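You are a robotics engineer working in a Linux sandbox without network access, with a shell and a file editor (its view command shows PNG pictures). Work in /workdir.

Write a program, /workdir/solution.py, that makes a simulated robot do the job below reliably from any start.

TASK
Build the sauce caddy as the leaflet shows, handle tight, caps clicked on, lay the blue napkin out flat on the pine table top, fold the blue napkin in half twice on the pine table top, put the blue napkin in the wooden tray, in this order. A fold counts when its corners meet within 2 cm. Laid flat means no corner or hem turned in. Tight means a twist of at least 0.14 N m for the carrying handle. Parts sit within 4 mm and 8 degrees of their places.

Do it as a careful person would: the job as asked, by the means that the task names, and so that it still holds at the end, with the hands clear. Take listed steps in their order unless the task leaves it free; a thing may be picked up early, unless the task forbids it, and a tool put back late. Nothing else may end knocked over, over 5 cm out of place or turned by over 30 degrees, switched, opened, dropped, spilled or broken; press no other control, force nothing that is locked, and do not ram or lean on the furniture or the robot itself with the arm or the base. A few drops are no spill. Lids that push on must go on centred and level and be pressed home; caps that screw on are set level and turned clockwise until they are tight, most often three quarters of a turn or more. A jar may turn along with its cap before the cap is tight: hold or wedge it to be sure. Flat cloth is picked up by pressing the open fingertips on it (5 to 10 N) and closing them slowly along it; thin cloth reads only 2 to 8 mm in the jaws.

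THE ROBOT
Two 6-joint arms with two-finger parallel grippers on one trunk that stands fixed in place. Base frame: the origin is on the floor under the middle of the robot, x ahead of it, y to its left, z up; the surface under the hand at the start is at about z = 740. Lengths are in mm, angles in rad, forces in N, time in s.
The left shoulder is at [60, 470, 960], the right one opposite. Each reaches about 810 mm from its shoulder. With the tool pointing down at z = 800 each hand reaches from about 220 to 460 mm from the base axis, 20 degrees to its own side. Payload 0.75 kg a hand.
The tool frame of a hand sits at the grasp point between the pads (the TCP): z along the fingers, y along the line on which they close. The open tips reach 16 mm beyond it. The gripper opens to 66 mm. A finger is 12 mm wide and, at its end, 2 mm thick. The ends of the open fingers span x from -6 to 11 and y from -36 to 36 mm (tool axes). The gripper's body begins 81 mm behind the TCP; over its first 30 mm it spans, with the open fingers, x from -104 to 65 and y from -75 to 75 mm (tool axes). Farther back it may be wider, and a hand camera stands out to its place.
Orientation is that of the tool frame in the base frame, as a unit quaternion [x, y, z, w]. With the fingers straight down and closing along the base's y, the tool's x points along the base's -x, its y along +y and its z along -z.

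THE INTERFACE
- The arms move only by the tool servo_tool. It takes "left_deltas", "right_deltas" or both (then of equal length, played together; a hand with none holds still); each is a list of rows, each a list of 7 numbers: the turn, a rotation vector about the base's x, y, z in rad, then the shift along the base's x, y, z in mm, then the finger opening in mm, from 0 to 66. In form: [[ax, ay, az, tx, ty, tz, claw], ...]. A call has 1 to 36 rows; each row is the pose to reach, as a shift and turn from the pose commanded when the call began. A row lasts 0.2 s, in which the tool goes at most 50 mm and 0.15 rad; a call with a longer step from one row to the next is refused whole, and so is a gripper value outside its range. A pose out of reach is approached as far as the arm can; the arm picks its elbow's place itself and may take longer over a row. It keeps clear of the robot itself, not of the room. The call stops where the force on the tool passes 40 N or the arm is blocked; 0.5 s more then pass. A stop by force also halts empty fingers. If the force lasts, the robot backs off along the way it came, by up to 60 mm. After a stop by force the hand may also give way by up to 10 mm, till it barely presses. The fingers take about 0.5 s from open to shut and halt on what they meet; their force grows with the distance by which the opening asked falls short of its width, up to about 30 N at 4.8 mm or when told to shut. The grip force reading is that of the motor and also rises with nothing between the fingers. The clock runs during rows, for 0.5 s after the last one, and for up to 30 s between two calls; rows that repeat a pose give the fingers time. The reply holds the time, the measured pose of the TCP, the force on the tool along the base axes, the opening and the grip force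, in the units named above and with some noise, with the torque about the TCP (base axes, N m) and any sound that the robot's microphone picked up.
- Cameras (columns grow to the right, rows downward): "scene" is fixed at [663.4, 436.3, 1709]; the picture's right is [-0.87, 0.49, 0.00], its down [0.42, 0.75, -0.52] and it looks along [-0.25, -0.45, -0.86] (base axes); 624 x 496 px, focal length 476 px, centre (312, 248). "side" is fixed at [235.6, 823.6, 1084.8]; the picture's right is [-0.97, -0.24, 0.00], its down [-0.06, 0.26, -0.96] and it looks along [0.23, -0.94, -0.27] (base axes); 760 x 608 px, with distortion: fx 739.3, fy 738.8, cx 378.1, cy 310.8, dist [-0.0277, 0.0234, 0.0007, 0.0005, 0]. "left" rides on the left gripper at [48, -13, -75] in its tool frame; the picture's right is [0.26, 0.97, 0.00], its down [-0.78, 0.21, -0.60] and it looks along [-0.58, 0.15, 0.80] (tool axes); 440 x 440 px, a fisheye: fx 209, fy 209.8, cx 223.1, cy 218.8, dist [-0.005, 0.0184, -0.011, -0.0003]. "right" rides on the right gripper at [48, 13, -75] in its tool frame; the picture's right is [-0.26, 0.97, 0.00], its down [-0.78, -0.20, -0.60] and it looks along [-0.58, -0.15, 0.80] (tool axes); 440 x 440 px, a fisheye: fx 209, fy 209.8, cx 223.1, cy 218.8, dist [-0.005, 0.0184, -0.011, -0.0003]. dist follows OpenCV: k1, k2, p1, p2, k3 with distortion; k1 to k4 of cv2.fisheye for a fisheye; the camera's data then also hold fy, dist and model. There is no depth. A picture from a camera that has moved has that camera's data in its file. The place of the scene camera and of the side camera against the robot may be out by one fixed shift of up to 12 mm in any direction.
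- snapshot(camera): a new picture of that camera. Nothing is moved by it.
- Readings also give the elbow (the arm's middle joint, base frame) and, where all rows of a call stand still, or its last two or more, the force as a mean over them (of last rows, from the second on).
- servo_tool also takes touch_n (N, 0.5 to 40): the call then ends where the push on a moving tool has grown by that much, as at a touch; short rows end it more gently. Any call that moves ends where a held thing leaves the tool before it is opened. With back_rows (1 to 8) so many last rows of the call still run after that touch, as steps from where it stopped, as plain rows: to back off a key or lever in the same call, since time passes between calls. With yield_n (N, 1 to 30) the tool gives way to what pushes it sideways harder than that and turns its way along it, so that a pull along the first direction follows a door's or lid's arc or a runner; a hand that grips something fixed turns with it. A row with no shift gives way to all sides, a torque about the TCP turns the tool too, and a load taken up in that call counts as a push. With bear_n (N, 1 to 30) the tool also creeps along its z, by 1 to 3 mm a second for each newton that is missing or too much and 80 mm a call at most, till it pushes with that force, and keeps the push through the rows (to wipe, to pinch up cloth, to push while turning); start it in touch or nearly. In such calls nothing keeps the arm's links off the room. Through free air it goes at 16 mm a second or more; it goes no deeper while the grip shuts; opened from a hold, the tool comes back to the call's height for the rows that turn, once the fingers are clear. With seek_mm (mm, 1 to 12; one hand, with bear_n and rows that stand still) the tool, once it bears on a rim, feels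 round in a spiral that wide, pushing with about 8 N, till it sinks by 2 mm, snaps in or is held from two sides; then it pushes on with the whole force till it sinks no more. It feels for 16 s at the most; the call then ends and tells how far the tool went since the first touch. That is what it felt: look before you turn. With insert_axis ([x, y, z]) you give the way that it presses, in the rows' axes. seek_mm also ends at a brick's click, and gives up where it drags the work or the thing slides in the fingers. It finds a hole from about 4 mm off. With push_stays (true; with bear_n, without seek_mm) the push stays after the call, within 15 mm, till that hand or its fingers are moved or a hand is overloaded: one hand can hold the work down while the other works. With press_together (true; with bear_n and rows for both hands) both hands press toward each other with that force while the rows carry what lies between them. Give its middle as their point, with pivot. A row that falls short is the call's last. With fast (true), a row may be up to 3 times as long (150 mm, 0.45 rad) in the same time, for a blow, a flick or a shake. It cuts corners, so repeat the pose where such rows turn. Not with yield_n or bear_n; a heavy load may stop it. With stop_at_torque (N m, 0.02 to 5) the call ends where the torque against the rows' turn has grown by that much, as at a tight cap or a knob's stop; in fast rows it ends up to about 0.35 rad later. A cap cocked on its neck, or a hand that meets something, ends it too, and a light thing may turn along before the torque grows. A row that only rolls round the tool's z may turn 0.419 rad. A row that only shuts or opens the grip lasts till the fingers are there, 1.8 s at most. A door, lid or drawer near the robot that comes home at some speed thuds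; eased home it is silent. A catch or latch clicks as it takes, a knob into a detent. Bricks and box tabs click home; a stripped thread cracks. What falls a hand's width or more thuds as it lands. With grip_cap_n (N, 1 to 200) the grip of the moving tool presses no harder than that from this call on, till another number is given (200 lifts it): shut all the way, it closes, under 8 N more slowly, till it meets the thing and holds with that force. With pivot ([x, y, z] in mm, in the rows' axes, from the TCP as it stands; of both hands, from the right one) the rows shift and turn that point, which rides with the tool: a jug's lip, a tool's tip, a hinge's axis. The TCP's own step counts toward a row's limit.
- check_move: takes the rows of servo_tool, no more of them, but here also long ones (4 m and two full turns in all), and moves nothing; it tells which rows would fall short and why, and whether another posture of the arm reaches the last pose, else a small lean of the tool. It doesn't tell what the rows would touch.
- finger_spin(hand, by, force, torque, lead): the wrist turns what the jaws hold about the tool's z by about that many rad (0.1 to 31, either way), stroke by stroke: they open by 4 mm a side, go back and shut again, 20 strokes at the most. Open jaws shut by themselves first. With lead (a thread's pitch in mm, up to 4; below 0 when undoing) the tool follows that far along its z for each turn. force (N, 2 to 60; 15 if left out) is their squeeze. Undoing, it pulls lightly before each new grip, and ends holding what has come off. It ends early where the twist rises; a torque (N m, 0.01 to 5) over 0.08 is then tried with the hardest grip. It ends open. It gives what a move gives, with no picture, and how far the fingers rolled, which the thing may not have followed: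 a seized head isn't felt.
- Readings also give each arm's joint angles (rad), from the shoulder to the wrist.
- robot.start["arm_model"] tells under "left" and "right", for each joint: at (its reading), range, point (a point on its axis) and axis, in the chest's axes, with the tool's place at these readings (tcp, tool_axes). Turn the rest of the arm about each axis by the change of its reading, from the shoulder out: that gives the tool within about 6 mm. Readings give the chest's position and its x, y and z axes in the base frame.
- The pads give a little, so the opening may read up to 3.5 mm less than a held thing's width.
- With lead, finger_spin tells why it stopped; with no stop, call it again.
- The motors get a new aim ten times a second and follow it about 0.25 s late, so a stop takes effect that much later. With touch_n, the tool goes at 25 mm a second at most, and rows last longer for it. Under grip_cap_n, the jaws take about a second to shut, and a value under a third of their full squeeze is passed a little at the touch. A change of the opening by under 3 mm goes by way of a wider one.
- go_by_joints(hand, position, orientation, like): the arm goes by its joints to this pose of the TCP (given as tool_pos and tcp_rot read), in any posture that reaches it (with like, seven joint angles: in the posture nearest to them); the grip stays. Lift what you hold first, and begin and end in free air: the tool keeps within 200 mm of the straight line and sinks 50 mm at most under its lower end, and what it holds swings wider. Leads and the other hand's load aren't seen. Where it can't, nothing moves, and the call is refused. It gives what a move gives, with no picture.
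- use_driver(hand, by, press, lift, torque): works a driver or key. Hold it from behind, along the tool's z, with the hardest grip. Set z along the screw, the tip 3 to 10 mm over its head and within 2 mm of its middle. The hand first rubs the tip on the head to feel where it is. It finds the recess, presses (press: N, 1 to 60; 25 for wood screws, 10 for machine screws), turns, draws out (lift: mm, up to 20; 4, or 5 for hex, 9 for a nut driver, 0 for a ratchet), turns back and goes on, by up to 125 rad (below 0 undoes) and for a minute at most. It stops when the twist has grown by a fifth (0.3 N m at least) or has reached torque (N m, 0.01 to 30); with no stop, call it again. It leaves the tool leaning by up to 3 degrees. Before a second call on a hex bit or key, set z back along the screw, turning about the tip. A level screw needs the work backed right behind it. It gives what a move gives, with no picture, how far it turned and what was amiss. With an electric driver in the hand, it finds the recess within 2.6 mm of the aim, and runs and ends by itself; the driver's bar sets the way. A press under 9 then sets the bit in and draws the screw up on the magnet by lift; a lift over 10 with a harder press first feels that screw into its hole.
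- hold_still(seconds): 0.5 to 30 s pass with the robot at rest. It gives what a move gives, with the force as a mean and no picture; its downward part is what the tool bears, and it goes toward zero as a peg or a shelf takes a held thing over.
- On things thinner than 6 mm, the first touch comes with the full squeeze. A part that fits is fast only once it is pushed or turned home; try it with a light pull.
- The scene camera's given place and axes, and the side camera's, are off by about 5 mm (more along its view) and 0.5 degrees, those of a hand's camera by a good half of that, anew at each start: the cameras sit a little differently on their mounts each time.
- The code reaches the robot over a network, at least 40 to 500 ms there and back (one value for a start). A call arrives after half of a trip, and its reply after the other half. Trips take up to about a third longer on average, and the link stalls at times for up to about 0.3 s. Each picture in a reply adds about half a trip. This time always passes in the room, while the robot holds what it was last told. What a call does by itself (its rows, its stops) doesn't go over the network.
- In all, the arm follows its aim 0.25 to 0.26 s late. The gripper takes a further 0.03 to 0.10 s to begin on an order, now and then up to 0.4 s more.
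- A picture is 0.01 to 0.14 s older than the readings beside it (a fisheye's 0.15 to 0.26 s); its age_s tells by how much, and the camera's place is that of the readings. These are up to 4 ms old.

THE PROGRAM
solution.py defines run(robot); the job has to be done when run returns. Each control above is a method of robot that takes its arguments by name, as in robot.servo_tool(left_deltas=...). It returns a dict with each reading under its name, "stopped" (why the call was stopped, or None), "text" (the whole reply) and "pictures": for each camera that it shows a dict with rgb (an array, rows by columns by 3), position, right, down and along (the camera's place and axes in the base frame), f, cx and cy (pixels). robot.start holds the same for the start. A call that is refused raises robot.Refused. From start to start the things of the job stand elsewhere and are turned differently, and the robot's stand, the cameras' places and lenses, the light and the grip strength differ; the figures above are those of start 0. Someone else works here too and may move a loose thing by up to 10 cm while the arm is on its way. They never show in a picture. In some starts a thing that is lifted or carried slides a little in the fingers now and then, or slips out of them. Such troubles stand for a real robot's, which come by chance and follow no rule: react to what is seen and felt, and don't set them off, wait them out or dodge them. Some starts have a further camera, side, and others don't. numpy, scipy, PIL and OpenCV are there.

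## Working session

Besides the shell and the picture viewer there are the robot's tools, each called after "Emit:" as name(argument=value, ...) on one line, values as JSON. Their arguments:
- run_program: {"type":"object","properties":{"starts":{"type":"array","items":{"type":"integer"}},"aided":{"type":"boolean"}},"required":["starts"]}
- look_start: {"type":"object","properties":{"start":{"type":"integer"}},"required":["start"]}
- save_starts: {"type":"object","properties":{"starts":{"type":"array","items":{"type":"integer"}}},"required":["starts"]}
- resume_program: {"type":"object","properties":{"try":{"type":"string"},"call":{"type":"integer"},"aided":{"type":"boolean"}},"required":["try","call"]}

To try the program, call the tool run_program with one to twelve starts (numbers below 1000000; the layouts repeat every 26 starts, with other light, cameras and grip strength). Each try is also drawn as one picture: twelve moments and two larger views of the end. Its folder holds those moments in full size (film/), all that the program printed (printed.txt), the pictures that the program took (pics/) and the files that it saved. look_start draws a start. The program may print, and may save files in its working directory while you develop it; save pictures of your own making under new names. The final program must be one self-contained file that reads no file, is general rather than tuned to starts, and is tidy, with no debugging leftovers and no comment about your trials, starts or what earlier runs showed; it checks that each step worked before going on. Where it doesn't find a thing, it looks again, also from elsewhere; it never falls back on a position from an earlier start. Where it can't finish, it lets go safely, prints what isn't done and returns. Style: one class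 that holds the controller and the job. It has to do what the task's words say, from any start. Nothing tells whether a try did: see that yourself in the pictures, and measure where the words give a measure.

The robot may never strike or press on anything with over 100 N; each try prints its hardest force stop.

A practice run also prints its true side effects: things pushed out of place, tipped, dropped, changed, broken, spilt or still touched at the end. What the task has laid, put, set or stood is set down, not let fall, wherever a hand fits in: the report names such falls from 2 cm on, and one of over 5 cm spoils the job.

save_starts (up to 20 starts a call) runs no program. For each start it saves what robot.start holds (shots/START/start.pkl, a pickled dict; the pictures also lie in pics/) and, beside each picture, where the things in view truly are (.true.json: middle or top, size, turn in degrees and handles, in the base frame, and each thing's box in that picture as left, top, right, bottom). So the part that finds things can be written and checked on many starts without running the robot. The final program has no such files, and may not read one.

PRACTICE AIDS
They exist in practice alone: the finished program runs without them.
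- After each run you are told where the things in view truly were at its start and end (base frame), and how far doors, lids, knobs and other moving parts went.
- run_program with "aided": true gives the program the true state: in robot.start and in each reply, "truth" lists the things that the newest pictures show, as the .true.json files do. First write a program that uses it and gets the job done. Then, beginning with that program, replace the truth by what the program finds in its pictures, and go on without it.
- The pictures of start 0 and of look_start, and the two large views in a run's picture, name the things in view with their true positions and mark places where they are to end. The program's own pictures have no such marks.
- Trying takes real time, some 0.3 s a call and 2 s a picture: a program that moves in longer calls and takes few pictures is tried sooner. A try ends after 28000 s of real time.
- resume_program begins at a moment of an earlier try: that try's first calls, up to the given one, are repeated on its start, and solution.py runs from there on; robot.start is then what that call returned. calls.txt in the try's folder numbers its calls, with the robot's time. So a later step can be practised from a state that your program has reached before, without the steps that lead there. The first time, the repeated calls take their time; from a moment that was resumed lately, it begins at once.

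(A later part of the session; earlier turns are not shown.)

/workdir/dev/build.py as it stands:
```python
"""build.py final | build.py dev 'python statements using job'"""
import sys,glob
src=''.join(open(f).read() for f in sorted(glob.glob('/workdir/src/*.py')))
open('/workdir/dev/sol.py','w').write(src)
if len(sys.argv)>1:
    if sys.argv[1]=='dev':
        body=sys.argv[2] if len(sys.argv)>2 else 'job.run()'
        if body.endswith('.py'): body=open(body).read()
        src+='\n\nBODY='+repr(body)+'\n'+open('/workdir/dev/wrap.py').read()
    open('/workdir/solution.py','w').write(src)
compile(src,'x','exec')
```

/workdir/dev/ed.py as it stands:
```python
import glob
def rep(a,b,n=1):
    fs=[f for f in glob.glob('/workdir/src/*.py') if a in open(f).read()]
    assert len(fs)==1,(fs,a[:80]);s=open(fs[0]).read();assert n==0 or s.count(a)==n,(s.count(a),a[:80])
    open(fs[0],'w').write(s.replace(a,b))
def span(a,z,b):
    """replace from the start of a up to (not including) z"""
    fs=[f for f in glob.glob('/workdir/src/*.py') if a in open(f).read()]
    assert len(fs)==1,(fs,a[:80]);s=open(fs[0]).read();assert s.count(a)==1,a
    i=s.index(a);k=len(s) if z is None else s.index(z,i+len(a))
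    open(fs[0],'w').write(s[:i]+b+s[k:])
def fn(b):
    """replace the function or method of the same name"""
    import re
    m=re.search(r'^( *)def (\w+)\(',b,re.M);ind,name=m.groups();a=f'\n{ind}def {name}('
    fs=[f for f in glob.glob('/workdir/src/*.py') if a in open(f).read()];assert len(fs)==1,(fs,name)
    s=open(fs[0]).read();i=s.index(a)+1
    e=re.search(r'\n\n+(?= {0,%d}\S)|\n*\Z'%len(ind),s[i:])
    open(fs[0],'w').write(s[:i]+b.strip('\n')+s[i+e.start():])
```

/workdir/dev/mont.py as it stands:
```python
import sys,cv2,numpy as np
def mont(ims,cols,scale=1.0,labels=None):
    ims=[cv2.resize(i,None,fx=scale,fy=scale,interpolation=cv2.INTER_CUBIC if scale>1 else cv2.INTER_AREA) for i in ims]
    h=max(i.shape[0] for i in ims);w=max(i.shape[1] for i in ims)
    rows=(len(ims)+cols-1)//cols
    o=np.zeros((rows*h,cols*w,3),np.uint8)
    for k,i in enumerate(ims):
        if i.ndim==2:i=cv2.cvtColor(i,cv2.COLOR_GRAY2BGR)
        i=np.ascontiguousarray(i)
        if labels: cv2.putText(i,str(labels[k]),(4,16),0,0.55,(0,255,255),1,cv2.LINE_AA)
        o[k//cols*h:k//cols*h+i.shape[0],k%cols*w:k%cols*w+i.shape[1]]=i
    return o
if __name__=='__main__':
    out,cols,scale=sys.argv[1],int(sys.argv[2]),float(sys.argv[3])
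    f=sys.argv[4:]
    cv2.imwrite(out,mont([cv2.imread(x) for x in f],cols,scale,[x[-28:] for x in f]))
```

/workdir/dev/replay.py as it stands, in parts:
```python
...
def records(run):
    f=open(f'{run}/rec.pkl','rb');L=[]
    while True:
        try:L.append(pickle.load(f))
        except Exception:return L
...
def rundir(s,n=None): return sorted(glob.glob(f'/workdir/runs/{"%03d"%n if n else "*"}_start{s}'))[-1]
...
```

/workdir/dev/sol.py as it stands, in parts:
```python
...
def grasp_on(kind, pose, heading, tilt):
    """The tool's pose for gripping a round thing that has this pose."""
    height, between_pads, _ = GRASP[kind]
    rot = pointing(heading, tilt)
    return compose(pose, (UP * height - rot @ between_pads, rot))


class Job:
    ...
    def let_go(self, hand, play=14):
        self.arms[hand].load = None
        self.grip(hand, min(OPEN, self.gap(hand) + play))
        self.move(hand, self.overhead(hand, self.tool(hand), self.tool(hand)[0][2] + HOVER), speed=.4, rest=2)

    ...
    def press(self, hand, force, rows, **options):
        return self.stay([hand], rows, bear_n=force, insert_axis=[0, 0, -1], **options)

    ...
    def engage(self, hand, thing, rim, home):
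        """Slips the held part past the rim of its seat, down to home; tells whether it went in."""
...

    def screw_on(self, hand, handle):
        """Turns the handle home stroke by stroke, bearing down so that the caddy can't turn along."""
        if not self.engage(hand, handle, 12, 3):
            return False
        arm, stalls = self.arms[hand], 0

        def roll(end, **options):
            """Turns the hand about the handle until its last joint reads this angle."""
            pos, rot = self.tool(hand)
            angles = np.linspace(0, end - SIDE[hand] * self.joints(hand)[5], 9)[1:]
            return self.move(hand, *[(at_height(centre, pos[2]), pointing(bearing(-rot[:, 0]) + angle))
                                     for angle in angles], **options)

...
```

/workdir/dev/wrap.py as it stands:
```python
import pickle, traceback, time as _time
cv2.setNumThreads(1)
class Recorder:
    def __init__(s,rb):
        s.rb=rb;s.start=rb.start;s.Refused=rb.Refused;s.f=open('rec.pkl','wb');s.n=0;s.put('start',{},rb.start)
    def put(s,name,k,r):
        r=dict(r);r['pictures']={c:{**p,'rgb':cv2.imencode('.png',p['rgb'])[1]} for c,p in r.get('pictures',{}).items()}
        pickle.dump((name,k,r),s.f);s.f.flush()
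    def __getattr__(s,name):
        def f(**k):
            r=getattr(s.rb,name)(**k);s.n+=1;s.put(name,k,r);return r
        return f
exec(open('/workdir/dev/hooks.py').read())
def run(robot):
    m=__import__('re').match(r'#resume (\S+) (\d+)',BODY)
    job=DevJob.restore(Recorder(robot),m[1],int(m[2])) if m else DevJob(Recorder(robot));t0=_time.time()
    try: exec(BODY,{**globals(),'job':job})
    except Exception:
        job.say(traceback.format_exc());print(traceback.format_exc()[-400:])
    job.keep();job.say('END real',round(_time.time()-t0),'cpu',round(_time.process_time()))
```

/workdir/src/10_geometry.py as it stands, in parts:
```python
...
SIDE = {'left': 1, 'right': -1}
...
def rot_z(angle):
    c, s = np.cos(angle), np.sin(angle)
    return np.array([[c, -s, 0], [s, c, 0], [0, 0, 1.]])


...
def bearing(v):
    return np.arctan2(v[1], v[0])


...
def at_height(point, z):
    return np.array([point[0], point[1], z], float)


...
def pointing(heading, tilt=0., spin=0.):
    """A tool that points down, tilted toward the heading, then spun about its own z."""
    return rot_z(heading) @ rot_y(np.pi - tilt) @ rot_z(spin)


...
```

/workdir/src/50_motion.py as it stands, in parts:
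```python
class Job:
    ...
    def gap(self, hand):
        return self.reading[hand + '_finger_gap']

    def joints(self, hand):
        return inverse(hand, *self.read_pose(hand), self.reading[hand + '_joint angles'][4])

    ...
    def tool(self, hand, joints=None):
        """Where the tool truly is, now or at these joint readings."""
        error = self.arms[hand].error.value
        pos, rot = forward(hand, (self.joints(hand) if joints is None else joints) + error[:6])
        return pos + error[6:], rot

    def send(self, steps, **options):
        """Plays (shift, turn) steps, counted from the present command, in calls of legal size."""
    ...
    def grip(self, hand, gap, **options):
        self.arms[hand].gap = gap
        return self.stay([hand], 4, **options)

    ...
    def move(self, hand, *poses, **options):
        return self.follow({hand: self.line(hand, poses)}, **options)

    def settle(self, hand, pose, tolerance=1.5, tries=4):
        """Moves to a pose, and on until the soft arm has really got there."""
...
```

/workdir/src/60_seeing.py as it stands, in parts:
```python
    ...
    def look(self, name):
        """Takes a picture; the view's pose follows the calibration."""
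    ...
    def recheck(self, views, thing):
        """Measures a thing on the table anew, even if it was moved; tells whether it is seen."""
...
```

Emit:
run_program(starts=[0,1,6,20,23,25], aided=true)

```text
start 0: the program ran to its end; ended at 316 s after 147 calls; force stops 0; side effects: sc handle is still touched; picture: runs/016_start0/film.png
truly, at the start (base frame, mm): sauce caddy middle [406.0, 265.0, 760.0], turned -23.0 degrees; red squeeze bottle middle [547.0, 212.0, 787.0], turned -126.0 degrees; yellow squeeze bottle middle [523.0, 109.0, 787.0], turned 123.0 degrees; green squeeze bottle middle [616.0, 304.0, 787.0], turned 75.0 degrees; salt shaker middle [754.0, -396.0, 778.0], turned 108.0 degrees; carrying handle middle [587.0, -167.0, 811.0], turned 38.0 degrees; red nozzle cap middle [348.0, -31.0, 756.0], turned 163.0 degrees; yellow nozzle cap middle [612.0, -5.0, 756.0], turned -83.0 degrees; green nozzle cap middle [533.0, 290.0, 756.0], turned 134.0 degrees; blue napkin middle [478.0, -108.0, 759.0], its own corners [[446.0, -89.0, 741.0], [471.0, -203.0, 743.0], [496.0, -9.0, 759.0], [458.0, -22.0, 740.0]], 22% lying open; pine table top top [590.0, -100.0, 740.0], turned 90.0 degrees; tray top [413.0, -430.0, 745.0], turned -114.0 degrees; wooden tray middle [413.0, -430.0, 751.0], turned -114.0 degrees
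truly, at the end (base frame, mm): sauce caddy middle [411.0, 263.0, 760.0], turned -23.0 degrees; red squeeze bottle middle [547.0, 212.0, 787.0], turned -126.0 degrees; yellow squeeze bottle middle [523.0, 109.0, 787.0], turned 123.0 degrees; green squeeze bottle middle [616.0, 304.0, 787.0], turned 75.0 degrees; salt shaker middle [754.0, -396.0, 778.0], turned 108.0 degrees; carrying handle middle [410.0, 263.0, 839.0], turned 93.0 degrees; red nozzle cap middle [348.0, -31.0, 756.0], turned 163.0 degrees; yellow nozzle cap middle [612.0, -5.0, 756.0], turned -83.0 degrees; green nozzle cap middle [533.0, 290.0, 756.0], turned 134.0 degrees; blue napkin middle [478.0, -108.0, 759.0], its own corners [[446.0, -89.0, 741.0], [471.0, -203.0, 743.0], [496.0, -9.0, 759.0], [458.0, -22.0, 740.0]], 22% lying open; pine table top top [590.0, -100.0, 740.0], turned 90.0 degrees; tray top [413.0, -430.0, 745.0], turned -114.0 degrees; wooden tray middle [413.0, -430.0, 751.0], turned -114.0 degrees
lf.fit(self.things['handle'], self.screw_on)
    ~~~~~~~~^^^^^^^^^^^^^^^^^^^^^^^^^^^^^^^^^^^^^^
  File "<string>", line 58, in f
  File "solution.py", line 1378, in fit
    elif join(hand, thing) and self.seated(hand, thing):
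         ~~~~^^^^^^^^^^^^^
  File "solution.py", line 1307, in screw_on
    raise RuntimeError('the handle does not come tight')
RuntimeError: the handle does not come tight

start 1: the program ran to its end; ended at 367 s after 143 calls; force stops 0; side effects: sc handle is still touched; picture: runs/016_start1/film.png
truly, at the start (base frame, mm): sauce caddy middle [386.0, 11.0, 760.0], turned -73.0 degrees; red squeeze bottle middle [558.0, -99.0, 787.0], turned 172.0 degrees; yellow squeeze bottle middle [595.0, 194.0, 787.0], turned -64.0 degrees; green squeeze bottle middle [623.0, -55.0, 787.0], turned -3.0 degrees; salt shaker middle [706.0, -372.0, 778.0], turned 85.0 degrees; carrying handle middle [342.0, -283.0, 811.0], turned -174.0 degrees; red nozzle cap middle [577.0, 118.0, 756.0], turned -17.0 degrees; yellow nozzle cap middle [445.0, 231.0, 756.0], turned 87.0 degrees; green nozzle cap middle [301.0, -149.0, 756.0], turned 174.0 degrees; blue napkin middle [463.0, -177.0, 760.0], its own corners [[438.0, -135.0, 741.0], [445.0, -256.0, 741.0], [529.0, -243.0, 742.0], [494.0, -64.0, 743.0]], 27% lying open; pine table top top [590.0, -200.0, 740.0], turned 90.0 degrees; tray top [406.0, -464.0, 745.0], turned -87.0 degrees; wooden tray middle [406.0, -464.0, 751.0], turned -87.0 degrees
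truly, at the end (base frame, mm): sauce caddy middle [389.0, 8.0, 760.0], turned -74.0 degrees; red squeeze bottle middle [558.0, -99.0, 787.0], turned 172.0 degrees; yellow squeeze bottle middle [595.0, 194.0, 787.0], turned -64.0 degrees; green squeeze bottle middle [623.0, -55.0, 787.0], turned -3.0 degrees; salt shaker middle [706.0, -372.0, 778.0], turned 85.0 degrees; carrying handle middle [389.0, 9.0, 839.0], turned 109.0 degrees; red nozzle cap middle [577.0, 118.0, 756.0], turned -17.0 degrees; yellow nozzle cap middle [445.0, 231.0, 756.0], turned 87.0 degrees; green nozzle cap middle [301.0, -149.0, 756.0], turned 174.0 degrees; blue napkin middle [463.0, -177.0, 760.0], its own corners [[438.0, -135.0, 741.0], [445.0, -256.0, 741.0], [529.0, -243.0, 742.0], [494.0, -64.0, 743.0]], 27% lying open; pine table top top [590.0, -200.0, 740.0], turned 90.0 degrees; tray top [406.0, -464.0, 745.0], turned -87.0 degrees; wooden tray middle [406.0, -464.0, 751.0], turned -87.0 degrees; leaflet middle [804.0, -78.0, 873.0], turned -92.0 degrees
lf.fit(self.things['handle'], self.screw_on)
    ~~~~~~~~^^^^^^^^^^^^^^^^^^^^^^^^^^^^^^^^^^^^^^
  File "<string>", line 58, in f
  File "solution.py", line 1378, in fit
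    elif join(hand, thing) and self.seated(hand, thing):
         ~~~~^^^^^^^^^^^^^
  File "solution.py", line 1307, in screw_on
    raise RuntimeError('the handle does not come tight')
RuntimeError: the handle does not come tight

start 6: the program ran to its end; ended at 356 s after 149 calls; force stops 0; side effects: sc handle is still touched; picture: runs/016_start6/film.png
truly, at the start (base frame, mm): sauce caddy middle [332.0, 147.0, 760.0], turned 0.0 degrees; red squeeze bottle middle [508.0, 284.0, 787.0], turned 77.0 degrees; yellow squeeze bottle middle [372.0, 290.0, 787.0], turned 173.0 degrees; green squeeze bottle middle [746.0, 416.0, 787.0], turned 117.0 degrees; salt shaker middle [458.0, -160.0, 778.0], turned 164.0 degrees; carrying handle middle [676.0, -158.0, 811.0], turned -141.0 degrees; red nozzle cap middle [356.0, 431.0, 756.0], turned 18.0 degrees; yellow nozzle cap middle [642.0, 122.0, 756.0], turned -143.0 degrees; green nozzle cap middle [588.0, -18.0, 756.0], turned 115.0 degrees; blue napkin middle [461.0, 52.0, 760.0], its own corners [[459.0, 68.0, 741.0], [435.0, -57.0, 743.0], [431.0, 90.0, 774.0], [502.0, 148.0, 741.0]], 23% lying open; pine table top top [590.0, 0.0, 740.0], turned 90.0 degrees; tray top [535.0, -458.0, 745.0], turned 94.0 degrees
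truly, at the end (base frame, mm): sauce caddy middle [338.0, 140.0, 760.0], turned 0.0 degrees; red squeeze bottle middle [508.0, 284.0, 787.0], turned 77.0 degrees; yellow squeeze bottle middle [372.0, 290.0, 787.0], turned 173.0 degrees; green squeeze bottle middle [746.0, 416.0, 787.0], turned 117.0 degrees; salt shaker middle [458.0, -160.0, 778.0], turned 164.0 degrees; carrying handle middle [339.0, 140.0, 839.0], turned -128.0 degrees; red nozzle cap middle [356.0, 431.0, 756.0], turned 18.0 degrees; yellow nozzle cap middle [642.0, 122.0, 756.0], turned -143.0 degrees; green nozzle cap middle [588.0, -18.0, 756.0], turned 115.0 degrees; blue napkin middle [461.0, 52.0, 760.0], its own corners [[459.0, 68.0, 741.0], [435.0, -57.0, 743.0], [431.0, 90.0, 774.0], [502.0, 148.0, 741.0]], 23% lying open; pine table top top [590.0, 0.0, 740.0], turned 90.0 degrees; tray top [535.0, -458.0, 745.0], turned 94.0 degrees; wooden tray middle [535.0, -458.0, 751.0], turned 94.0 degrees
lf.fit(self.things['handle'], self.screw_on)
    ~~~~~~~~^^^^^^^^^^^^^^^^^^^^^^^^^^^^^^^^^^^^^^
  File "<string>", line 58, in f
  File "solution.py", line 1378, in fit
    elif join(hand, thing) and self.seated(hand, thing):
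         ~~~~^^^^^^^^^^^^^
  File "solution.py", line 1307, in screw_on
    raise RuntimeError('the handle does not come tight')
RuntimeError: the handle does not come tight

start 20: the program ran to its end; ended at 317 s after 145 calls; force stops 0; side effects: sc handle is still touched; picture: runs/016_start20/film.png
truly, at the start (base frame, mm): sauce caddy middle [339.0, 420.0, 760.0], turned -105.0 degrees; red squeeze bottle middle [486.0, 490.0, 787.0], turned -92.0 degrees; yellow squeeze bottle middle [332.0, 267.0, 787.0], turned 39.0 degrees; green squeeze bottle middle [320.0, 561.0, 787.0], turned 34.0 degrees; salt shaker middle [678.0, -213.0, 778.0], turned -81.0 degrees; carrying handle middle [686.0, 12.0, 811.0], turned 149.0 degrees; red nozzle cap middle [548.0, 367.0, 756.0], turned 171.0 degrees; yellow nozzle cap middle [501.0, 174.0, 756.0], turned -64.0 degrees; green nozzle cap middle [583.0, 263.0, 756.0], turned 128.0 degrees; blue napkin middle [383.0, 47.0, 770.0], its own corners [[385.0, 62.0, 741.0], [402.0, -56.0, 750.0], [362.0, 97.0, 783.0], [408.0, 145.0, 741.0]], 15% lying open; pine table top top [540.0, 100.0, 740.0], turned 90.0 degrees; tray top [420.0, -124.0, 745.0], turned -78.0 degrees; wooden tray middle [420.0, -124.0, 751.0], turned -78.0 degrees; leaflet middle [732.0, 272.0, 873.0], turned -90.0 degrees
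truly, at the end (base frame, mm): sauce caddy middle [342.0, 417.0, 760.0], turned -106.0 degrees; red squeeze bottle middle [486.0, 490.0, 787.0], turned -92.0 degrees; yellow squeeze bottle middle [332.0, 267.0, 787.0], turned 39.0 degrees; green squeeze bottle middle [320.0, 561.0, 787.0], turned 34.0 degrees; salt shaker middle [678.0, -213.0, 778.0], turned -81.0 degrees; carrying handle middle [342.0, 417.0, 839.0], turned 159.0 degrees; red nozzle cap middle [548.0, 367.0, 756.0], turned 171.0 degrees; yellow nozzle cap middle [501.0, 174.0, 756.0], turned -64.0 degrees; green nozzle cap middle [583.0, 263.0, 756.0], turned 128.0 degrees; blue napkin middle [383.0, 47.0, 770.0], its own corners [[385.0, 62.0, 741.0], [402.0, -56.0, 750.0], [362.0, 97.0, 783.0], [408.0, 145.0, 741.0]], 15% lying open; pine table top top [540.0, 100.0, 740.0], turned 90.0 degrees; tray top [420.0, -124.0, 745.0], turned -78.0 degrees; leaflet middle [732.0, 272.0, 873.0], turned -90.0 degrees
lf.fit(self.things['handle'], self.screw_on)
    ~~~~~~~~^^^^^^^^^^^^^^^^^^^^^^^^^^^^^^^^^^^^^^
  File "<string>", line 58, in f
  File "solution.py", line 1378, in fit
    elif join(hand, thing) and self.seated(hand, thing):
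         ~~~~^^^^^^^^^^^^^
  File "solution.py", line 1307, in screw_on
    raise RuntimeError('the handle does not come tight')
RuntimeError: the handle does not come tight

start 23: the program ran to its end; ended at 371 s after 154 calls; force stops 0; side effects: sc handle is still touched; picture: runs/016_start23/film.png
truly, at the start (base frame, mm): sauce caddy middle [380.0, 206.0, 760.0], turned 80.0 degrees; red squeeze bottle middle [603.0, 260.0, 787.0], turned 83.0 degrees; yellow squeeze bottle middle [603.0, 471.0, 787.0], turned 20.0 degrees; green squeeze bottle middle [639.0, 47.0, 787.0], turned 168.0 degrees; salt shaker middle [583.0, -181.0, 778.0], turned 166.0 degrees; carrying handle middle [558.0, -63.0, 811.0], turned -144.0 degrees; red nozzle cap middle [514.0, 250.0, 756.0], turned -19.0 degrees; yellow nozzle cap middle [522.0, 185.0, 756.0], turned -25.0 degrees; green nozzle cap middle [573.0, 374.0, 756.0], turned 77.0 degrees; blue napkin middle [449.0, 5.0, 765.0], its own corners [[428.0, 31.0, 743.0], [430.0, -77.0, 743.0], [414.0, -26.0, 785.0], [458.0, 117.0, 741.0]], 20% lying open; pine table top top [590.0, 0.0, 740.0], turned 90.0 degrees; tray top [450.0, -473.0, 745.0], turned 173.0 degrees
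truly, at the end (base frame, mm): sauce caddy middle [384.0, 202.0, 760.0], turned 79.0 degrees; red squeeze bottle middle [603.0, 260.0, 787.0], turned 83.0 degrees; yellow squeeze bottle middle [603.0, 471.0, 787.0], turned 20.0 degrees; green squeeze bottle middle [639.0, 47.0, 787.0], turned 168.0 degrees; salt shaker middle [583.0, -181.0, 778.0], turned 166.0 degrees; carrying handle middle [384.0, 202.0, 839.0], turned -109.0 degrees; red nozzle cap middle [514.0, 250.0, 756.0], turned -19.0 degrees; yellow nozzle cap middle [522.0, 185.0, 756.0], turned -25.0 degrees; green nozzle cap middle [573.0, 374.0, 756.0], turned 77.0 degrees; blue napkin middle [449.0, 5.0, 765.0], its own corners [[428.0, 31.0, 743.0], [430.0, -77.0, 743.0], [414.0, -26.0, 785.0], [458.0, 117.0, 741.0]], 20% lying open; pine table top top [590.0, 0.0, 740.0], turned 90.0 degrees; tray top [450.0, -473.0, 745.0], turned 173.0 degrees; wooden tray middle [450.0, -473.0, 751.0], turned 173.0 degrees; leaflet middle [800.0, 112.0, 873.0], turned -93.0 degrees
lf.fit(self.things['handle'], self.screw_on)
    ~~~~~~~~^^^^^^^^^^^^^^^^^^^^^^^^^^^^^^^^^^^^^^
  File "<string>", line 58, in f
  File "solution.py", line 1378, in fit
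    elif join(hand, thing) and self.seated(hand, thing):
         ~~~~^^^^^^^^^^^^^
  File "solution.py", line 1307, in screw_on
    raise RuntimeError('the handle does not come tight')
RuntimeError: the handle does not come tight

start 25: the program ran to its end; ended at 353 s after 143 calls; force stops 0; side effects: sc handle is still touched; picture: runs/016_start25/film.png
truly, at the start (base frame, mm): sauce caddy middle [371.0, 106.0, 760.0], turned 35.0 degrees; red squeeze bottle middle [365.0, 259.0, 787.0], turned 150.0 degrees; yellow squeeze bottle middle [622.0, -46.0, 787.0], turned 141.0 degrees; green squeeze bottle middle [575.0, 273.0, 787.0], turned 39.0 degrees; salt shaker middle [512.0, -233.0, 778.0], turned -18.0 degrees; carrying handle middle [603.0, -161.0, 811.0], turned -158.0 degrees; red nozzle cap middle [411.0, 355.0, 756.0], turned -95.0 degrees; yellow nozzle cap middle [521.0, 66.0, 756.0], turned -174.0 degrees; green nozzle cap middle [390.0, -37.0, 756.0], turned 31.0 degrees; blue napkin middle [459.0, -74.0, 763.0], its own corners [[427.0, -45.0, 743.0], [421.0, -161.0, 743.0], [435.0, -83.0, 786.0], [474.0, 26.0, 741.0]], 20% lying open; pine table top top [590.0, -100.0, 740.0], turned 90.0 degrees; tray top [463.0, -465.0, 745.0], turned -117.0 degrees; wooden tray middle [463.0, -465.0, 751.0], turned -117.0 degrees
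truly, at the end (base frame, mm): sauce caddy middle [377.0, 104.0, 760.0], turned 34.0 degrees; red squeeze bottle middle [365.0, 259.0, 787.0], turned 150.0 degrees; yellow squeeze bottle middle [622.0, -46.0, 787.0], turned 141.0 degrees; green squeeze bottle middle [575.0, 273.0, 787.0], turned 39.0 degrees; salt shaker middle [512.0, -233.0, 778.0], turned -18.0 degrees; carrying handle middle [377.0, 104.0, 839.0], turned -109.0 degrees; red nozzle cap middle [411.0, 355.0, 756.0], turned -95.0 degrees; yellow nozzle cap middle [521.0, 66.0, 756.0], turned -174.0 degrees; green nozzle cap middle [390.0, -37.0, 756.0], turned 31.0 degrees; blue napkin middle [459.0, -74.0, 763.0], its own corners [[427.0, -45.0, 743.0], [421.0, -161.0, 743.0], [435.0, -83.0, 786.0], [474.0, 26.0, 741.0]], 20% lying open; pine table top top [590.0, -100.0, 740.0], turned 90.0 degrees; tray top [463.0, -465.0, 745.0], turned -117.0 degrees; wooden tray middle [463.0, -465.0, 751.0], turned -117.0 degrees; leaflet middle [784.0, 14.0, 873.0], turned -89.0 degrees
lf.fit(self.things['handle'], self.screw_on)
    ~~~~~~~~^^^^^^^^^^^^^^^^^^^^^^^^^^^^^^^^^^^^^^
  File "<string>", line 58, in f
  File "solution.py", line 1378, in fit
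    elif join(hand, thing) and self.seated(hand, thing):
         ~~~~^^^^^^^^^^^^^
  File "solution.py", line 1307, in screw_on
    raise RuntimeError('the handle does not come tight')
RuntimeError: the handle does not come tight
```

```bash
cd /workdir && grep -v measure runs/016_start0/log.txt | sed -n 8,60p | cut -c1-210; cd dev; python3 - <<'E'
from replay import *
for s in (0,6):
    L=records(rundir(s,16))
    print([(i,L[i-1][2]['left_joint angles'][-1],r['left_joint angles'][-1],r['left_moment'][2]) for i,(n,k,r) in enumerate(L) if 'stop_at_torque' in k])
E
```

```text
37 t76 > set_down (right,[353.9, 47.1, 740.0])
41 t83   settle 2 [-0.6 -0.7 -0.8] [-0.2  0.  -0.2]
41 t83 > lower (right,[353.9, 47.1, 740.0])
43 t86 = lower 2.79 gaps 40.1 28.7
45 t90 > route (handle)
45 t90 = route (left,0.00,None) gaps 40.1 50.6
45 t90 > pick (left,handle,0.00)
49 t104   settle 1 [-0.3 -0.4  1.4] [-0.1  0.1 -0.2]
51 t105   settle 1 [0.3 0.1 0.2] [0.1 0.2 0.3]
54 t109 = pick True gaps 29.0 50.6
57 t114   settle 1 [-2.   0.9  1.3] [-0.5 -0.5  0.1]
61 t118   settle 3 [0.4 0.3 1. ] [ 0.2 -0.3 -0.2]
61 t118 > lower (left,[404.5, 263.7, 771.0])
62 t120   < servo_tool {'touch_n': 9} STOP ["stopped in row 5 (left hand): the force on the tool changed by as much as was asked; the commanded pose now lies on the row's line, as far along as th"]
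63 t121 = lower 1.67 gaps 29.0 50.6
64 t123   press (14, 6) {} moved [ 0.4 -0.1 -0.3] F [-5.1, 3.0, 15.5] gap 29.0 load-seat [ 3.7 -0.9  4.4]
71 t145   settle 2 [-0.3  0.4  0.8] [-0.3 -0.1  0.4]
73 t149   press (14, 6) {} moved [ 1.3 -0.3 -1.3] F [-4.4, 4.0, 15.5] gap 28.7 load-seat 
83 t177   settle 4 [ 1.5 -0.3  1.5] [-0.2 -0.1  0.1]
85 t181   press (14, 6) {} moved [ 1.6 -0.7 -0.2] F [-8.3, 4.7, 14.9] gap 28.6 load-seat 
93 t206   settle 2 [-0.4  0.7 -1.7] [0.  0.2 0.1]
95 t210   press (14, 6) {} moved [ 1.1 -0.6 -0.9] F [-4.2, 1.8, 16.3] gap 28.7 load-seat 
103 t236   settle 2 [ 1.2  0.4 -0.6] [-0.1  0.1  0.1]
105 t239   press (14, 6) {} moved [ 0.5  0.  -0.6] F [-5.1, 3.1, 15.1] gap 28.8 load-seat 
113 t265   settle 2 [ 1.4 -0.2  1.4] [-0.2 -0.3  0.1]
115 t269   press (14, 6) {} moved [ 0.6 -0.1 -0.6] F [-4.6, 2.9, 14.9] gap 28.6 load-seat 
116 t273   < servo_tool {'bear_n': 14, 'stop_at_torque': 0.26} STOP ['stopped in row 13 (left hand): the torque grew by the amount asked']
121 t280   settle 2 [-0.2 -0.5 -0.2] [0.2 0.3 0.3]
123 t284   press (14, 6) {} moved [ 1.  -0.2 -0.8] F [-7.2, 2.8, 16.8] gap 28.8 load-seat 
124 t286   < servo_tool {'bear_n': 14, 'stop_at_torque': 0.26} STOP ['stopped in row 5 (left hand): the torque grew by the amount asked']
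127 t289   settle 0 [ 0.5  0.5 -1.6] [ 0.3 -0.3 -0. ]
129 t292   press (14, 6) {} moved [ 0.5 -0.2 -0.7] F [-1.9, 1.4, 14.4] gap 28.8 load-seat 
130 t294   < servo_tool {'bear_n': 14, 'stop_at_torque': 0.26} STOP ['stopped in row 5 (left hand): the torque grew by the amount asked']
133 t297   settle 0 [-0.5  1.2 -1.6] [ 0.1 -0.2 -0. ]
135 t300   press (14, 6) {} moved [ 1.5 -0.7 -0.9] F [-7.2, 4.3, 14.8] gap 28.7 load-seat 
136 t302   < servo_tool {'bear_n': 14, 'stop_at_torque': 0.26} STOP ['stopped in row 5 (left hand): the torque grew by the amount asked']
140 t306   settle 1 [-1.  -0.8 -0.4] [-0.1  0.2  0.1]
142 t310   press (14, 6) {} moved [ 1.9 -1.  -1.3] F [-8.0, 4.5, 16.1] gap 28.7 load-seat 
143 t311   < servo_tool {'bear_n': 14, 'stop_at_torque': 0.26} STOP ['stopped in row 4 (left hand): the torque grew by the amount asked']
146 t314   settle 0 [ 0.1  0.5 -0.9] [-0.  -0.2 -0. ]
147 t316 Traceback (most recent call last):
  File "solution.py", line 1413, in run
    try: exec(BODY,{**globals(),'job':job})
         ~~~~^^^^^^^^^^^^^^^^^^^^^^^^^^^^^^
  File "<string>", line 1, in <module>
  File "solution.py", line 1385, in build_caddy
    self.fit(self.things['handle'], self.screw_on)
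    ~~~~~~~~^^^^^^^^^^^^^^^^^^^^^^^^^^^^^^^^^^^^^^
  File "<string>", line 58, in f
  File "solution.py", line 1378, in fit
    elif join(hand, thing) and self.seated(hand, thing):
         ~~~~^^^^^^^^^^^^^
  File "solution.py", line 1307, in screw_on
[(65, -0.01, -2.412, 0.06), (74, 2.005, -0.948, 0.02), (75, -0.948, -1.988, 0.07), (86, 1.998, -0.949, 0.05), (87, -0.949, -1.993, 0.04), (96, 1.998, -0.949, 0.04), (97, -0.949, -1.99, 0.04), (106, 1.988, -0.963, 0.02), (107, -0.963, -1.998, 0.02), (116, 1.997, 1.14, -0.16), (124, 2.012, 1.881, -0.13), (130, 2.016, 1.932, -0.17), (136, 2.002, 1.916, -0.25), (143, 2.002, 1.95, -0.07)]
[(66, 0.009, -2.4, 0.05), (73, 1.983, -0.953, 0.06), (74, -0.953, -1.988, -0.01), (83, 1.986, -0.97, 0.01), (84, -0.97, -1.995, 0.04), (93, 1.977, -0.969, 0.03), (94, -0.969, -2.0, 0.06), (102, 1.981, -0.979, 0.05), (103, -0.979, -1.997, 0.07), (112, 1.986, 1.134, -0.25), (120, 2.023, 1.906, -0.1), (127, 2.016, 1.953, -0.09), (134, 2.002, 1.946, -0.03), (143, 2.011, 1.672, -0.23)]
```

```bash
cd /workdir/dev && python3 - <<'E'
from ed import *
fn('''
    def roll(self, hand, centre, angle, **options):
        """Turns the upright hand about the vertical through a point."""
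        pos, rot = self.tool(hand)
        return self.move(hand, *[(at_height(centre, pos[2]), pointing(bearing(-rot[:, 0]) + part))
                                 for part in np.linspace(0, angle, 5)[1:]], **options)

    def screw_on(self, hand, handle):
        """Turns the handle home stroke by stroke, bearing down so that the caddy can't turn along."""
        if not self.engage(hand, handle, 12, 3):
            return False
        for _ in range(10):
            self.press(hand, 14, 6)
            stroke = np.clip(SIDE[hand] * self.joints(hand)[5] + 2.3, .1, 4.8)
            tight = False
            if self.roll(hand, self.tool(hand)[0], -stroke, bear_n=14, stop_at_torque=.24)['stopped']:
                for _ in range(3):
                    self.send({hand: [(np.zeros(3), rot_z(-.04 * min(row, 4))) for row in range(1, 7)]},
                              bear_n=16)
                    tight = self.reading[hand + '_moment'][2] > .26
                    if tight:
                        break
            self.arms[hand].load, handle.fitted = None, True
            self.grip(hand, 50.)
            if tight:
                return True
            self.recheck([self.look(hand)], self.things['caddy'])
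            self.roll(hand, handle.pos, 2.5 - SIDE[hand] * self.joints(hand)[5])
            heading = bearing(-self.tool(hand)[1][:, 0])
            self.settle(hand, grasp_on('handle', (handle.pos, np.eye(3)), heading, 0))
            self.grip(hand, 0.)
            if self.gap(hand) < 20:
                self.let_go(hand)
                return False
        raise RuntimeError('the handle does not come tight')
'''.replace("    def roll(","    def screw_on(",1))
rep("def screw_on(self, hand, centre,","def roll(self, hand, centre,")
E
sed -i 's/print(traceback.format_exc()\[-400:\])/print(traceback.format_exc().splitlines()[-1])/' wrap.py
python3 build.py dev 'job.survey();job.build_caddy()'
```

```text
(no output)
```

Emit:
run_program(starts=[0,6], aided=true)

```text
start 0: the program ran to its end; ended at 607 s after 307 calls; force stops 0; side effects: sc mustard on the floor; sc mustard cap on the floor; picture: runs/017_start0/film.png
truly, at the start (base frame, mm): sauce caddy middle [406.0, 265.0, 760.0], turned -23.0 degrees; red squeeze bottle middle [547.0, 212.0, 787.0], turned -126.0 degrees; yellow squeeze bottle middle [523.0, 109.0, 787.0], turned 123.0 degrees; green squeeze bottle middle [616.0, 304.0, 787.0], turned 75.0 degrees; salt shaker middle [754.0, -396.0, 778.0], turned 108.0 degrees; carrying handle middle [587.0, -167.0, 811.0], turned 38.0 degrees; red nozzle cap middle [348.0, -31.0, 756.0], turned 163.0 degrees; yellow nozzle cap middle [612.0, -5.0, 756.0], turned -83.0 degrees; green nozzle cap middle [533.0, 290.0, 756.0], turned 134.0 degrees; blue napkin middle [478.0, -108.0, 759.0], its own corners [[446.0, -89.0, 741.0], [471.0, -203.0, 743.0], [496.0, -9.0, 759.0], [458.0, -22.0, 740.0]], 22% lying open; pine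 table top top [590.0, -100.0, 740.0], turned 90.0 degrees; tray top [413.0, -430.0, 745.0], turned -114.0 degrees; wooden tray middle [413.0, -430.0, 751.0], turned -114.0 degrees
truly, at the end (base frame, mm): sauce caddy middle [414.0, 265.0, 760.0], turned -23.0 degrees; red squeeze bottle middle [395.0, 312.0, 795.0], turned 177.0 degrees; green squeeze bottle middle [365.0, 246.0, 795.0], turned 115.0 degrees; salt shaker middle [431.0, 218.0, 786.0], turned -65.0 degrees; carrying handle middle [414.0, 265.0, 839.0], turned 93.0 degrees; red nozzle cap middle [348.0, -31.0, 756.0], turned 163.0 degrees; green nozzle cap middle [365.0, 246.0, 848.0], turned -31.0 degrees; blue napkin middle [478.0, -108.0, 759.0], its own corners [[446.0, -89.0, 741.0], [471.0, -203.0, 743.0], [496.0, -9.0, 759.0], [458.0, -22.0, 740.0]], 22% lying open; pine table top top [590.0, -100.0, 740.0], turned 90.0 degrees; tray top [413.0, -430.0, 745.0], turned -114.0 degrees; wooden tray middle [413.0, -430.0, 751.0], turned -114.0 degrees
RuntimeError: the yellow cap is not to be found

start 6: the program ran to its end; ended at 620 s after 268 calls; force stops 2, the hardest at 44 N; side effects: none; picture: runs/017_start6/film.png
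truly, at the start (base frame, mm): sauce caddy middle [332.0, 147.0, 760.0], turned 0.0 degrees; red squeeze bottle middle [508.0, 284.0, 787.0], turned 77.0 degrees; yellow squeeze bottle middle [372.0, 290.0, 787.0], turned 173.0 degrees; green squeeze bottle middle [746.0, 416.0, 787.0], turned 117.0 degrees; salt shaker middle [458.0, -160.0, 778.0], turned 164.0 degrees; carrying handle middle [676.0, -158.0, 811.0], turned -141.0 degrees; red nozzle cap middle [356.0, 431.0, 756.0], turned 18.0 degrees; yellow nozzle cap middle [642.0, 122.0, 756.0], turned -143.0 degrees; green nozzle cap middle [588.0, -18.0, 756.0], turned 115.0 degrees; blue napkin middle [461.0, 52.0, 760.0], its own corners [[459.0, 68.0, 741.0], [435.0, -57.0, 743.0], [431.0, 90.0, 774.0], [502.0, 148.0, 741.0]], 23% lying open; pine table top top [590.0, 0.0, 740.0], turned 90.0 degrees; tray top [535.0, -458.0, 745.0], turned 94.0 degrees
truly, at the end (base frame, mm): sauce caddy middle [276.0, 84.0, 760.0], turned 9.0 degrees; red squeeze bottle middle [235.0, 113.0, 795.0], turned 65.0 degrees; yellow squeeze bottle middle [306.0, 125.0, 795.0], turned 74.0 degrees; green squeeze bottle middle [247.0, 43.0, 795.0], turned 178.0 degrees; salt shaker middle [317.0, 54.0, 786.0], turned -36.0 degrees; carrying handle middle [276.0, 84.0, 839.0], turned -119.0 degrees; red nozzle cap middle [235.0, 113.0, 848.0], turned -9.0 degrees; yellow nozzle cap middle [306.0, 125.0, 848.0], turned 119.0 degrees; green nozzle cap middle [247.0, 43.0, 848.0], turned 101.0 degrees; blue napkin middle [461.0, 52.0, 760.0], its own corners [[459.0, 68.0, 741.0], [435.0, -57.0, 743.0], [431.0, 90.0, 774.0], [502.0, 148.0, 741.0]], 23% lying open; pine table top top [590.0, 0.0, 740.0], turned 90.0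 degrees; tray top [535.0, -458.0, 745.0], turned 94.0 degrees; wooden tray middle [535.0, -458.0, 751.0], turned 94.0 degrees
```

```bash
cd /workdir && cat > dev/lg <<'E'
#!/bin/bash
# lg run start from to
awk -v a=${3:-0} -v b=${4:-99999} '($1+0>=a && $1+0<=b) || $1+0==0' /workdir/runs/$(printf %03d $1)_start$2/log.txt | sed -E 's/ gaps .*//; s/  +/ /g; s/\[ /[/g; s/ \]/]/g; s/\.0([],])/\1/g; s/the force on the tool changed by as much.*/touch/; s/stopped in row/row/; s/axis \[-?0\. -?0\.\] //; s/servo_tool //' | cut -c1-${W:-200}
E
chmod +x dev/lg; dev/lg 17 0 | sed -n '/fit (yellow cap/,$p' | head -40; echo; dev/lg 17 6 | grep -v -e measure -e settle -e route -e '> lower' -e '= pick'| sed -n '/fit (salt/,$p'
```

```text
224 t473 > fit (yellow cap,click_on)
224 t473 > route (yellow cap)
224 t473 = route (left,0.80,None)
224 t473 > pick (left,yellow cap,0.80)
226 t478 measure yellow cap [608.3 -4.9 740.] d [-1.9 2.9 0.] share 0.72 [T [612, -5] z[740, 772] tilt 0 yaw -83]
227 t480 settle 1 [3.3 2.2 1.1] [-0.1 0.3 0.3]
228 t480 measure yellow cap [609.4 -5.5 740.] d [1.1 -0.6 -0.] share 0.60 [T [612, -5] z[740, 772] tilt 0 yaw -83]
228 t480 measure yellow cap [609.4 -5.6 740.] d [5.1 0.4 -0.] share 0.67 [T [612, -5] z[740, 772] tilt 0 yaw -83]
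229 t481 settle 1 [0.1 0.9 -1.] [0.3 -0.2 0.1]
232 t485 measure yellow cap [608.4 -5.5 790.7] d [0.1 -0.1 0.1] axis [0.1 -0.3] share 0.55 [T [611, -6] z[791, 823] tilt 0 yaw -83]
232 t485 measure yellow cap [609. -6.1 790.4] d [0.7 -0.6 -0.2] axis [0.1 -0.4] share 0.52 [T [611, -6] z[791, 823] tilt 0 yaw -83]
232 t485 = pick True
234 t493 measure yellow cap [458.8 276.5 890.6] d [0. 0. -0.] axis [4.1 1.1] share 0.41 [T [460, 279] z[888, 923] tilt 4 yaw 173]
234 t493 measure yellow cap [459. 276.7 891.3] d [0.2 0.1 0.6] axis [6. 2.3] share 0.61 [T [460, 279] z[888, 923] tilt 4 yaw 173]
234 t493 measure caddy [411.1 263.8 740.] d [-0.4 0.6 0.] share 0.75 [T [414, 265] z[740, 780] tilt 0 yaw -23]
235 t495 settle 1 [0.2 0.7 0.1] [-0.2 -0.2 0.2]
236 t495 measure yellow cap [459.1 281.7 855.4] d [-0.1 0. -0.] axis [-0.3 0.3] share 0.46 [T [458, 283] z[853, 886] tilt 2 yaw 173]
236 t495 measure yellow cap [459.7 281.9 854.8] d [0.5 0.3 -0.6] axis [-3.2 -1.6] share 0.59 [T [458, 283] z[853, 886] tilt 2 yaw 173]
236 t495 measure caddy [411. 263.8 740.] d [-0. 0. 0.] share 0.85 [T [414, 265] z[740, 780] tilt 0 yaw -23]
239 t499 settle 3 [0.7 -0.7 0.8] [0. 0.1 0.]
239 t499 > lower (left,[458.5, 282.2, 834])
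241 t502 = lower 0.10
242 t504 < {'bear_n': 18} ['heard: snap']
242 t504 press (18, 8) {} moved [1.5 -0.4 -1.9] F [-5, 2.5, 18.2] gap 30.4 load-seat [2.8 0.9 0.3]
242 t504 > seated (left,yellow cap)
245 t508 measure caddy [411.3 263.2 740.] d [0.2 -0.7 -0.] share 0.74 [T [414, 265] z[740, 780] tilt 0 yaw -23]
245 t508 measure yellow cap [458.8 281.4 832.] d [0. 0. 0.] share 0.00 [T [459, 283] z[882, 914] tilt 1 yaw 173]
245 t508 = seated False
245 t508 > locate (yellow cap)
248 t516 > look_at ([321.5, 43, 740],arr)
249 t522 < {} ['heard: thud, thud, thud']
250 t522 = look_at left
250 t522 measure yellow cap [321.5 43. 740.] d [0. 0. 0.] share 0.00 [T [573, 822] z[2, 43] tilt 90 yaw -66]
277 t561 > look_at ([381.5, 208, 740],arr)
280 t568 = look_at left
280 t568 measure yellow cap [381.5 208. 740.] d [0. 0. 0.] share 0.00 [T [573, 822] z[2, 43] tilt 90 yaw -66]
307 t607 Traceback (most recent call last):
 File "solution.py", line 1412, in run
 try: exec(BODY,{**globals(),'job':job})
 ~~~~^^^^^^^^^^^^^^^^^^^^^^^^^^^^^^

103 t280 > fit (salt,put_in_well)
103 t280 > pick (right,salt,0.60)
107 t293 > pick (right,salt,0.60)
116 t312 < {} ['right hand out of reach, approached as far as the arm can: row 31 (row 31: the arm is stretched; short by 13.0 mm and 0.122 rad)']
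124 t326 = lower 3.48
124 t326 > seated (right,salt)
127 t329 = seated True
127 t329 > fit (green bottle,put_in_well)
127 t329 > pick (left,green bottle,0.70)
138 t355 < {} ['left hand out of reach, approached as far as the arm can: row 11 (row 11: the arm is stretched; short by 17.0 mm and 0.017 rad)']
149 t376 < {'touch_n': 9} STOP ["row 3 (left hand): touch
149 t376 = lower 23.22
155 t387 < {} STOP ['row 3 (left hand): the force on the tool passed its limit at 41 N (the readings are from after the stop)']
159 t392 < {} STOP ['row 4 (left hand): the force on the tool passed its limit at 44 N (the readings are from after the stop)']
160 t394 < {'touch_n': 9} STOP ["row 4 (left hand): touch
160 t394 = lower 36.10
161 t408 < {'bear_n': 4, 'seek_mm': 5} STOP ['the left tool went since the first touch: [-15.6, -3.4, -15.3]', 'row 8 (left hand): it sank and bears again, or is held from two sides']
161 t408 press (4, 8) {'seek_mm': 5} moved [-15.3 -3.7 -15.6] F [-0.9, 0.4, 0.3] gap 23.0 load-seat [1.1 5.7 20.5]
169 t423 = lower 0.55
169 t423 > seated (left,green bottle)
172 t427 = seated True
172 t427 > fit (yellow bottle,put_in_well)
172 t427 > pick (left,yellow bottle,0.15)
189 t461 = lower 1.09
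189 t461 > seated (left,yellow bottle)
192 t465 = seated True
192 t465 > fit (red bottle,put_in_well)
192 t465 > pick (left,red bottle,0.15)
208 t496 = lower 0.40
208 t496 > seated (left,red bottle)
211 t500 = seated True
211 t500 > fit (green cap,click_on)
211 t500 > pick (right,green cap,0.70)
227 t534 = lower 2.54
228 t536 < {'bear_n': 18} ['heard: snap']
228 t536 press (18, 8) {} moved [1.5 2.8 -0.6] F [-3.1, -6.9, 18.5] gap 30.7 load-seat [2.2 4.2 4.1]
228 t536 > seated (right,green cap)
231 t542 = seated True
231 t542 > fit (yellow cap,click_on)
231 t542 > pick (left,yellow cap,0.60)
246 t578 = lower 1.02
247 t580 < {'bear_n': 18} ['heard: snap']
247 t580 press (18, 8) {} moved [0.7 -3.7 -3.2] F [-3.1, 4.7, 20.1] gap 30.4 load-seat [0.2 -4.4 -0.1]
247 t580 > seated (left,yellow cap)
249 t584 < {} STOP ['row 2 (left hand): the held thing left the tool']
250 t584 = seated True
250 t584 > fit (red cap,click_on)
250 t584 > pick (left,red cap,0.00)
264 t613 = lower 0.84
265 t615 < {'bear_n': 18} ['heard: snap']
265 t615 press (18, 8) {} moved [1.9 -2.9 -5.] F [-0.4, 3.5, 17.4] gap 30.6 load-seat [2. -2.6 -2.2]
265 t615 > seated (left,red cap)
268 t619 = seated True
268 t619 END real 621 cpu 34
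```

```bash
cd /workdir && dev/lg 17 6 103 108; dev/lg 17 6 136 162; cd dev; python3 - <<'E'
from replay import *
for s,rr in ((0,range(242,246)),(6,range(247,251))):
    L=records(rundir(s,17))
    for i in rr:
        n,k,r=L[i];print(i,k.get('left_deltas',[[0]])[-1][-1],r['left_tool_pos'],r['left_finger_gap'],r['left_gripper_force'],r['left_ft_force'])
E
cd ..; python3 dev/mont.py v/a.png 4 1 runs/017_start0/pics/{236,245}_left.png runs/017_start6/pics/{141,143,154}_left.png runs/017_start6/pics/106_right.png 2>&1 | tail -1; ls runs/017_start6/pics | grep -E '^1[045].*png' | tr '\n' ' '
```

```text
103 t280 measure caddy [336.7 139.1 740.] d [0.5 -4.1 0.] share 0.90 [T [339, 139] z[740, 780] tilt 0 yaw 0]
103 t280 measure handle [337.7 138.1 768.2] d [1.1 -1. 0.2] axis [-0.7 0.2] share 0.66 [T [339, 139] z[768, 910] tilt 0 yaw -128]
103 t280 = seated True
103 t280 > fit (salt,put_in_well)
103 t280 > route (salt)
103 t280 = route (right,0.60,None)
103 t280 > pick (right,salt,0.60)
106 t291 measure salt [456.3 -162.2 740.] d [0. 0. 0.] share 0.00 [T [388, -109] z[740, 816] tilt 0 yaw 166]
106 t291 measure salt [385.6 -112.3 740.] d [6.8 7.4 -0.] share 0.78 [T [388, -109] z[740, 816] tilt 0 yaw 166]
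107 t293 = pick False
107 t293 > route (salt)
107 t293 = route (right,0.60,None)
107 t293 > pick (right,salt,0.60)
137 t352 measure green bottle [741.1 418.2 780.9] d [0.2 0.3 -0.1] axis [1.1 -0.7] share 0.65 [T [744, 420] z[780, 877] tilt 2 yaw 118]
137 t352 measure green bottle [740.3 418.3 782.5] d [-0.5 0.4 1.5] axis [1.9 -0.8] share 0.71 [T [744, 420] z[780, 877] tilt 2 yaw 118]
137 t352 = pick True
138 t355 < {} ['left hand out of reach, approached as far as the arm can: row 11 (row 11: the arm is stretched; short by 17.0 mm and 0.017 rad)']
140 t356 measure green bottle [716. 412.1 987.] d [-0.1 -0. 0.1] axis [1.1 0.2] share 0.61 [T [719, 413] z[986, 1083] tilt 1 yaw 118]
140 t356 measure green bottle [714.9 411.9 989.5] d [-1.2 -0.2 2.5] axis [2. 0.3] share 0.71 [T [719, 413] z[986, 1083] tilt 1 yaw 118]
140 t356 measure caddy [334.8 137.6 740.] d [0. 0. 0.] share 0.00 [T [339, 139] z[740, 780] tilt 0 yaw 0]
142 t366 settle 2 [-0.5 1. 2.4] [0.3 0.4 -0.5]
143 t366 measure green bottle [298.3 103.4 782.3] d [-0.2 0.5 -0.] axis [0.5 -0.5] share 0.20 [T [303, 107] z[777, 878] tilt 6 yaw 170]
143 t366 measure green bottle [304.6 109.3 782.2] d [6.1 6.4 -0.1] axis [-3.4 -4.2] share 0.65 [T [303, 107] z[777, 878] tilt 6 yaw 170]
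143 t366 measure caddy [338.9 137.6 740.] d [4.1 0.1 -0.] share 0.05 [T [283, 85] z[740, 781] tilt 0 yaw 5]
143 t366 measure caddy [243.2 92.2 740.] d [0.9 2.1 -0.] share 0.15 [T [283, 85] z[740, 781] tilt 0 yaw 5]
148 t374 settle 5 [-0.1 -0.3 0.1] [-0.1 0.1 0.1]
148 t374 > lower (left,[298.8, 101.6, 748])
149 t376 < {'touch_n': 9} STOP ["row 3 (left hand): touch
149 t376 = lower 23.22
151 t380 measure green bottle [300.9 101.1 806.2] d [-0.5 0.7 -0.4] axis [0.5 0.1] share 0.32 [T [307, 105] z[802, 903] tilt 7 yaw 171]
151 t380 measure green bottle [309.1 109.2 805.5] d [7.7 8.8 -1.1] axis [-4.2 -4.8] share 0.53 [T [307, 105] z[802, 903] tilt 7 yaw 171]
151 t380 measure caddy [334.3 142.5 740.] d [-0.5 5. 0.] share 0.07 [T [277, 85] z[740, 780] tilt 0 yaw 9]
151 t380 measure caddy [221.2 98.7 740.] d [-1.2 3.7 0.] share 0.10 [T [277, 85] z[740, 780] tilt 0 yaw 9]
155 t387 < {} STOP ['row 3 (left hand): the force on the tool passed its limit at 41 N (the readings are from after the stop)']
155 t387 settle 4 [13.2 8.1 6.1] [0.4 -0.3 0.8]
156 t387 measure green bottle [313.7 110.5 785.9] d [0.2 0.3 -0.1] axis [-0.5 -0.6] share 0.60 [T [314, 110] z[785, 881] tilt 1 yaw 172]
156 t387 measure green bottle [312.4 110.4 786.6] d [-1.1 0.1 0.6] axis [-0.2 -1.2] share 0.59 [T [314, 110] z[785, 881] tilt 1 yaw 172]
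156 t387 measure caddy [337.1 141.2 740.] d [2.3 3.6 0.] share 0.06 [T [277, 84] z[740, 780] tilt 0 yaw 9]
156 t387 measure caddy [291.1 257.3 740.] d [-1.2 2.3 0.] share 0.21 [T [277, 84] z[740, 780] tilt 0 yaw 9]
159 t392 < {} STOP ['row 4 (left hand): the force on the tool passed its limit at 44 N (the readings are from after the stop)']
159 t392 settle 3 [14.4 7.5 11.4] [0.2 -0.6 0.2]
159 t392 > lower (left,[298.8, 101.6, 748])
160 t394 < {'touch_n': 9} STOP ["row 4 (left hand): touch
160 t394 = lower 36.10
161 t408 < {'bear_n': 4, 'seek_mm': 5} STOP ['the left tool went since the first touch: [-15.6, -3.4, -15.3]', 'row 8 (left hand): it sank and bears again, or is held from two sides']
161 t408 press (4, 8) {'seek_mm': 5} moved [-15.3 -3.7 -15.6] F [-0.9, 0.4, 0.3] gap 23.0 load-seat [1.1 5.7 20.5]
242 0.0 [463.6, 286.5, 842.0] 30.4 29.9 [-5.0, 2.5, 18.2]
243 40.4 [463.3, 286.9, 831.3] 43.6 18.1 [-3.2, 1.5, 4.1]
244 40.4 [462.0, 286.0, 881.3] 43.6 17.3 [-0.1, 0.1, -3.3]

105_left.png 143_right.png 147_right.png 150_right.png 157_right.png Traceback (most recent call last):
  File "<stdin>", line 5, in <module>
KeyError: 'left_tool_pos'
```

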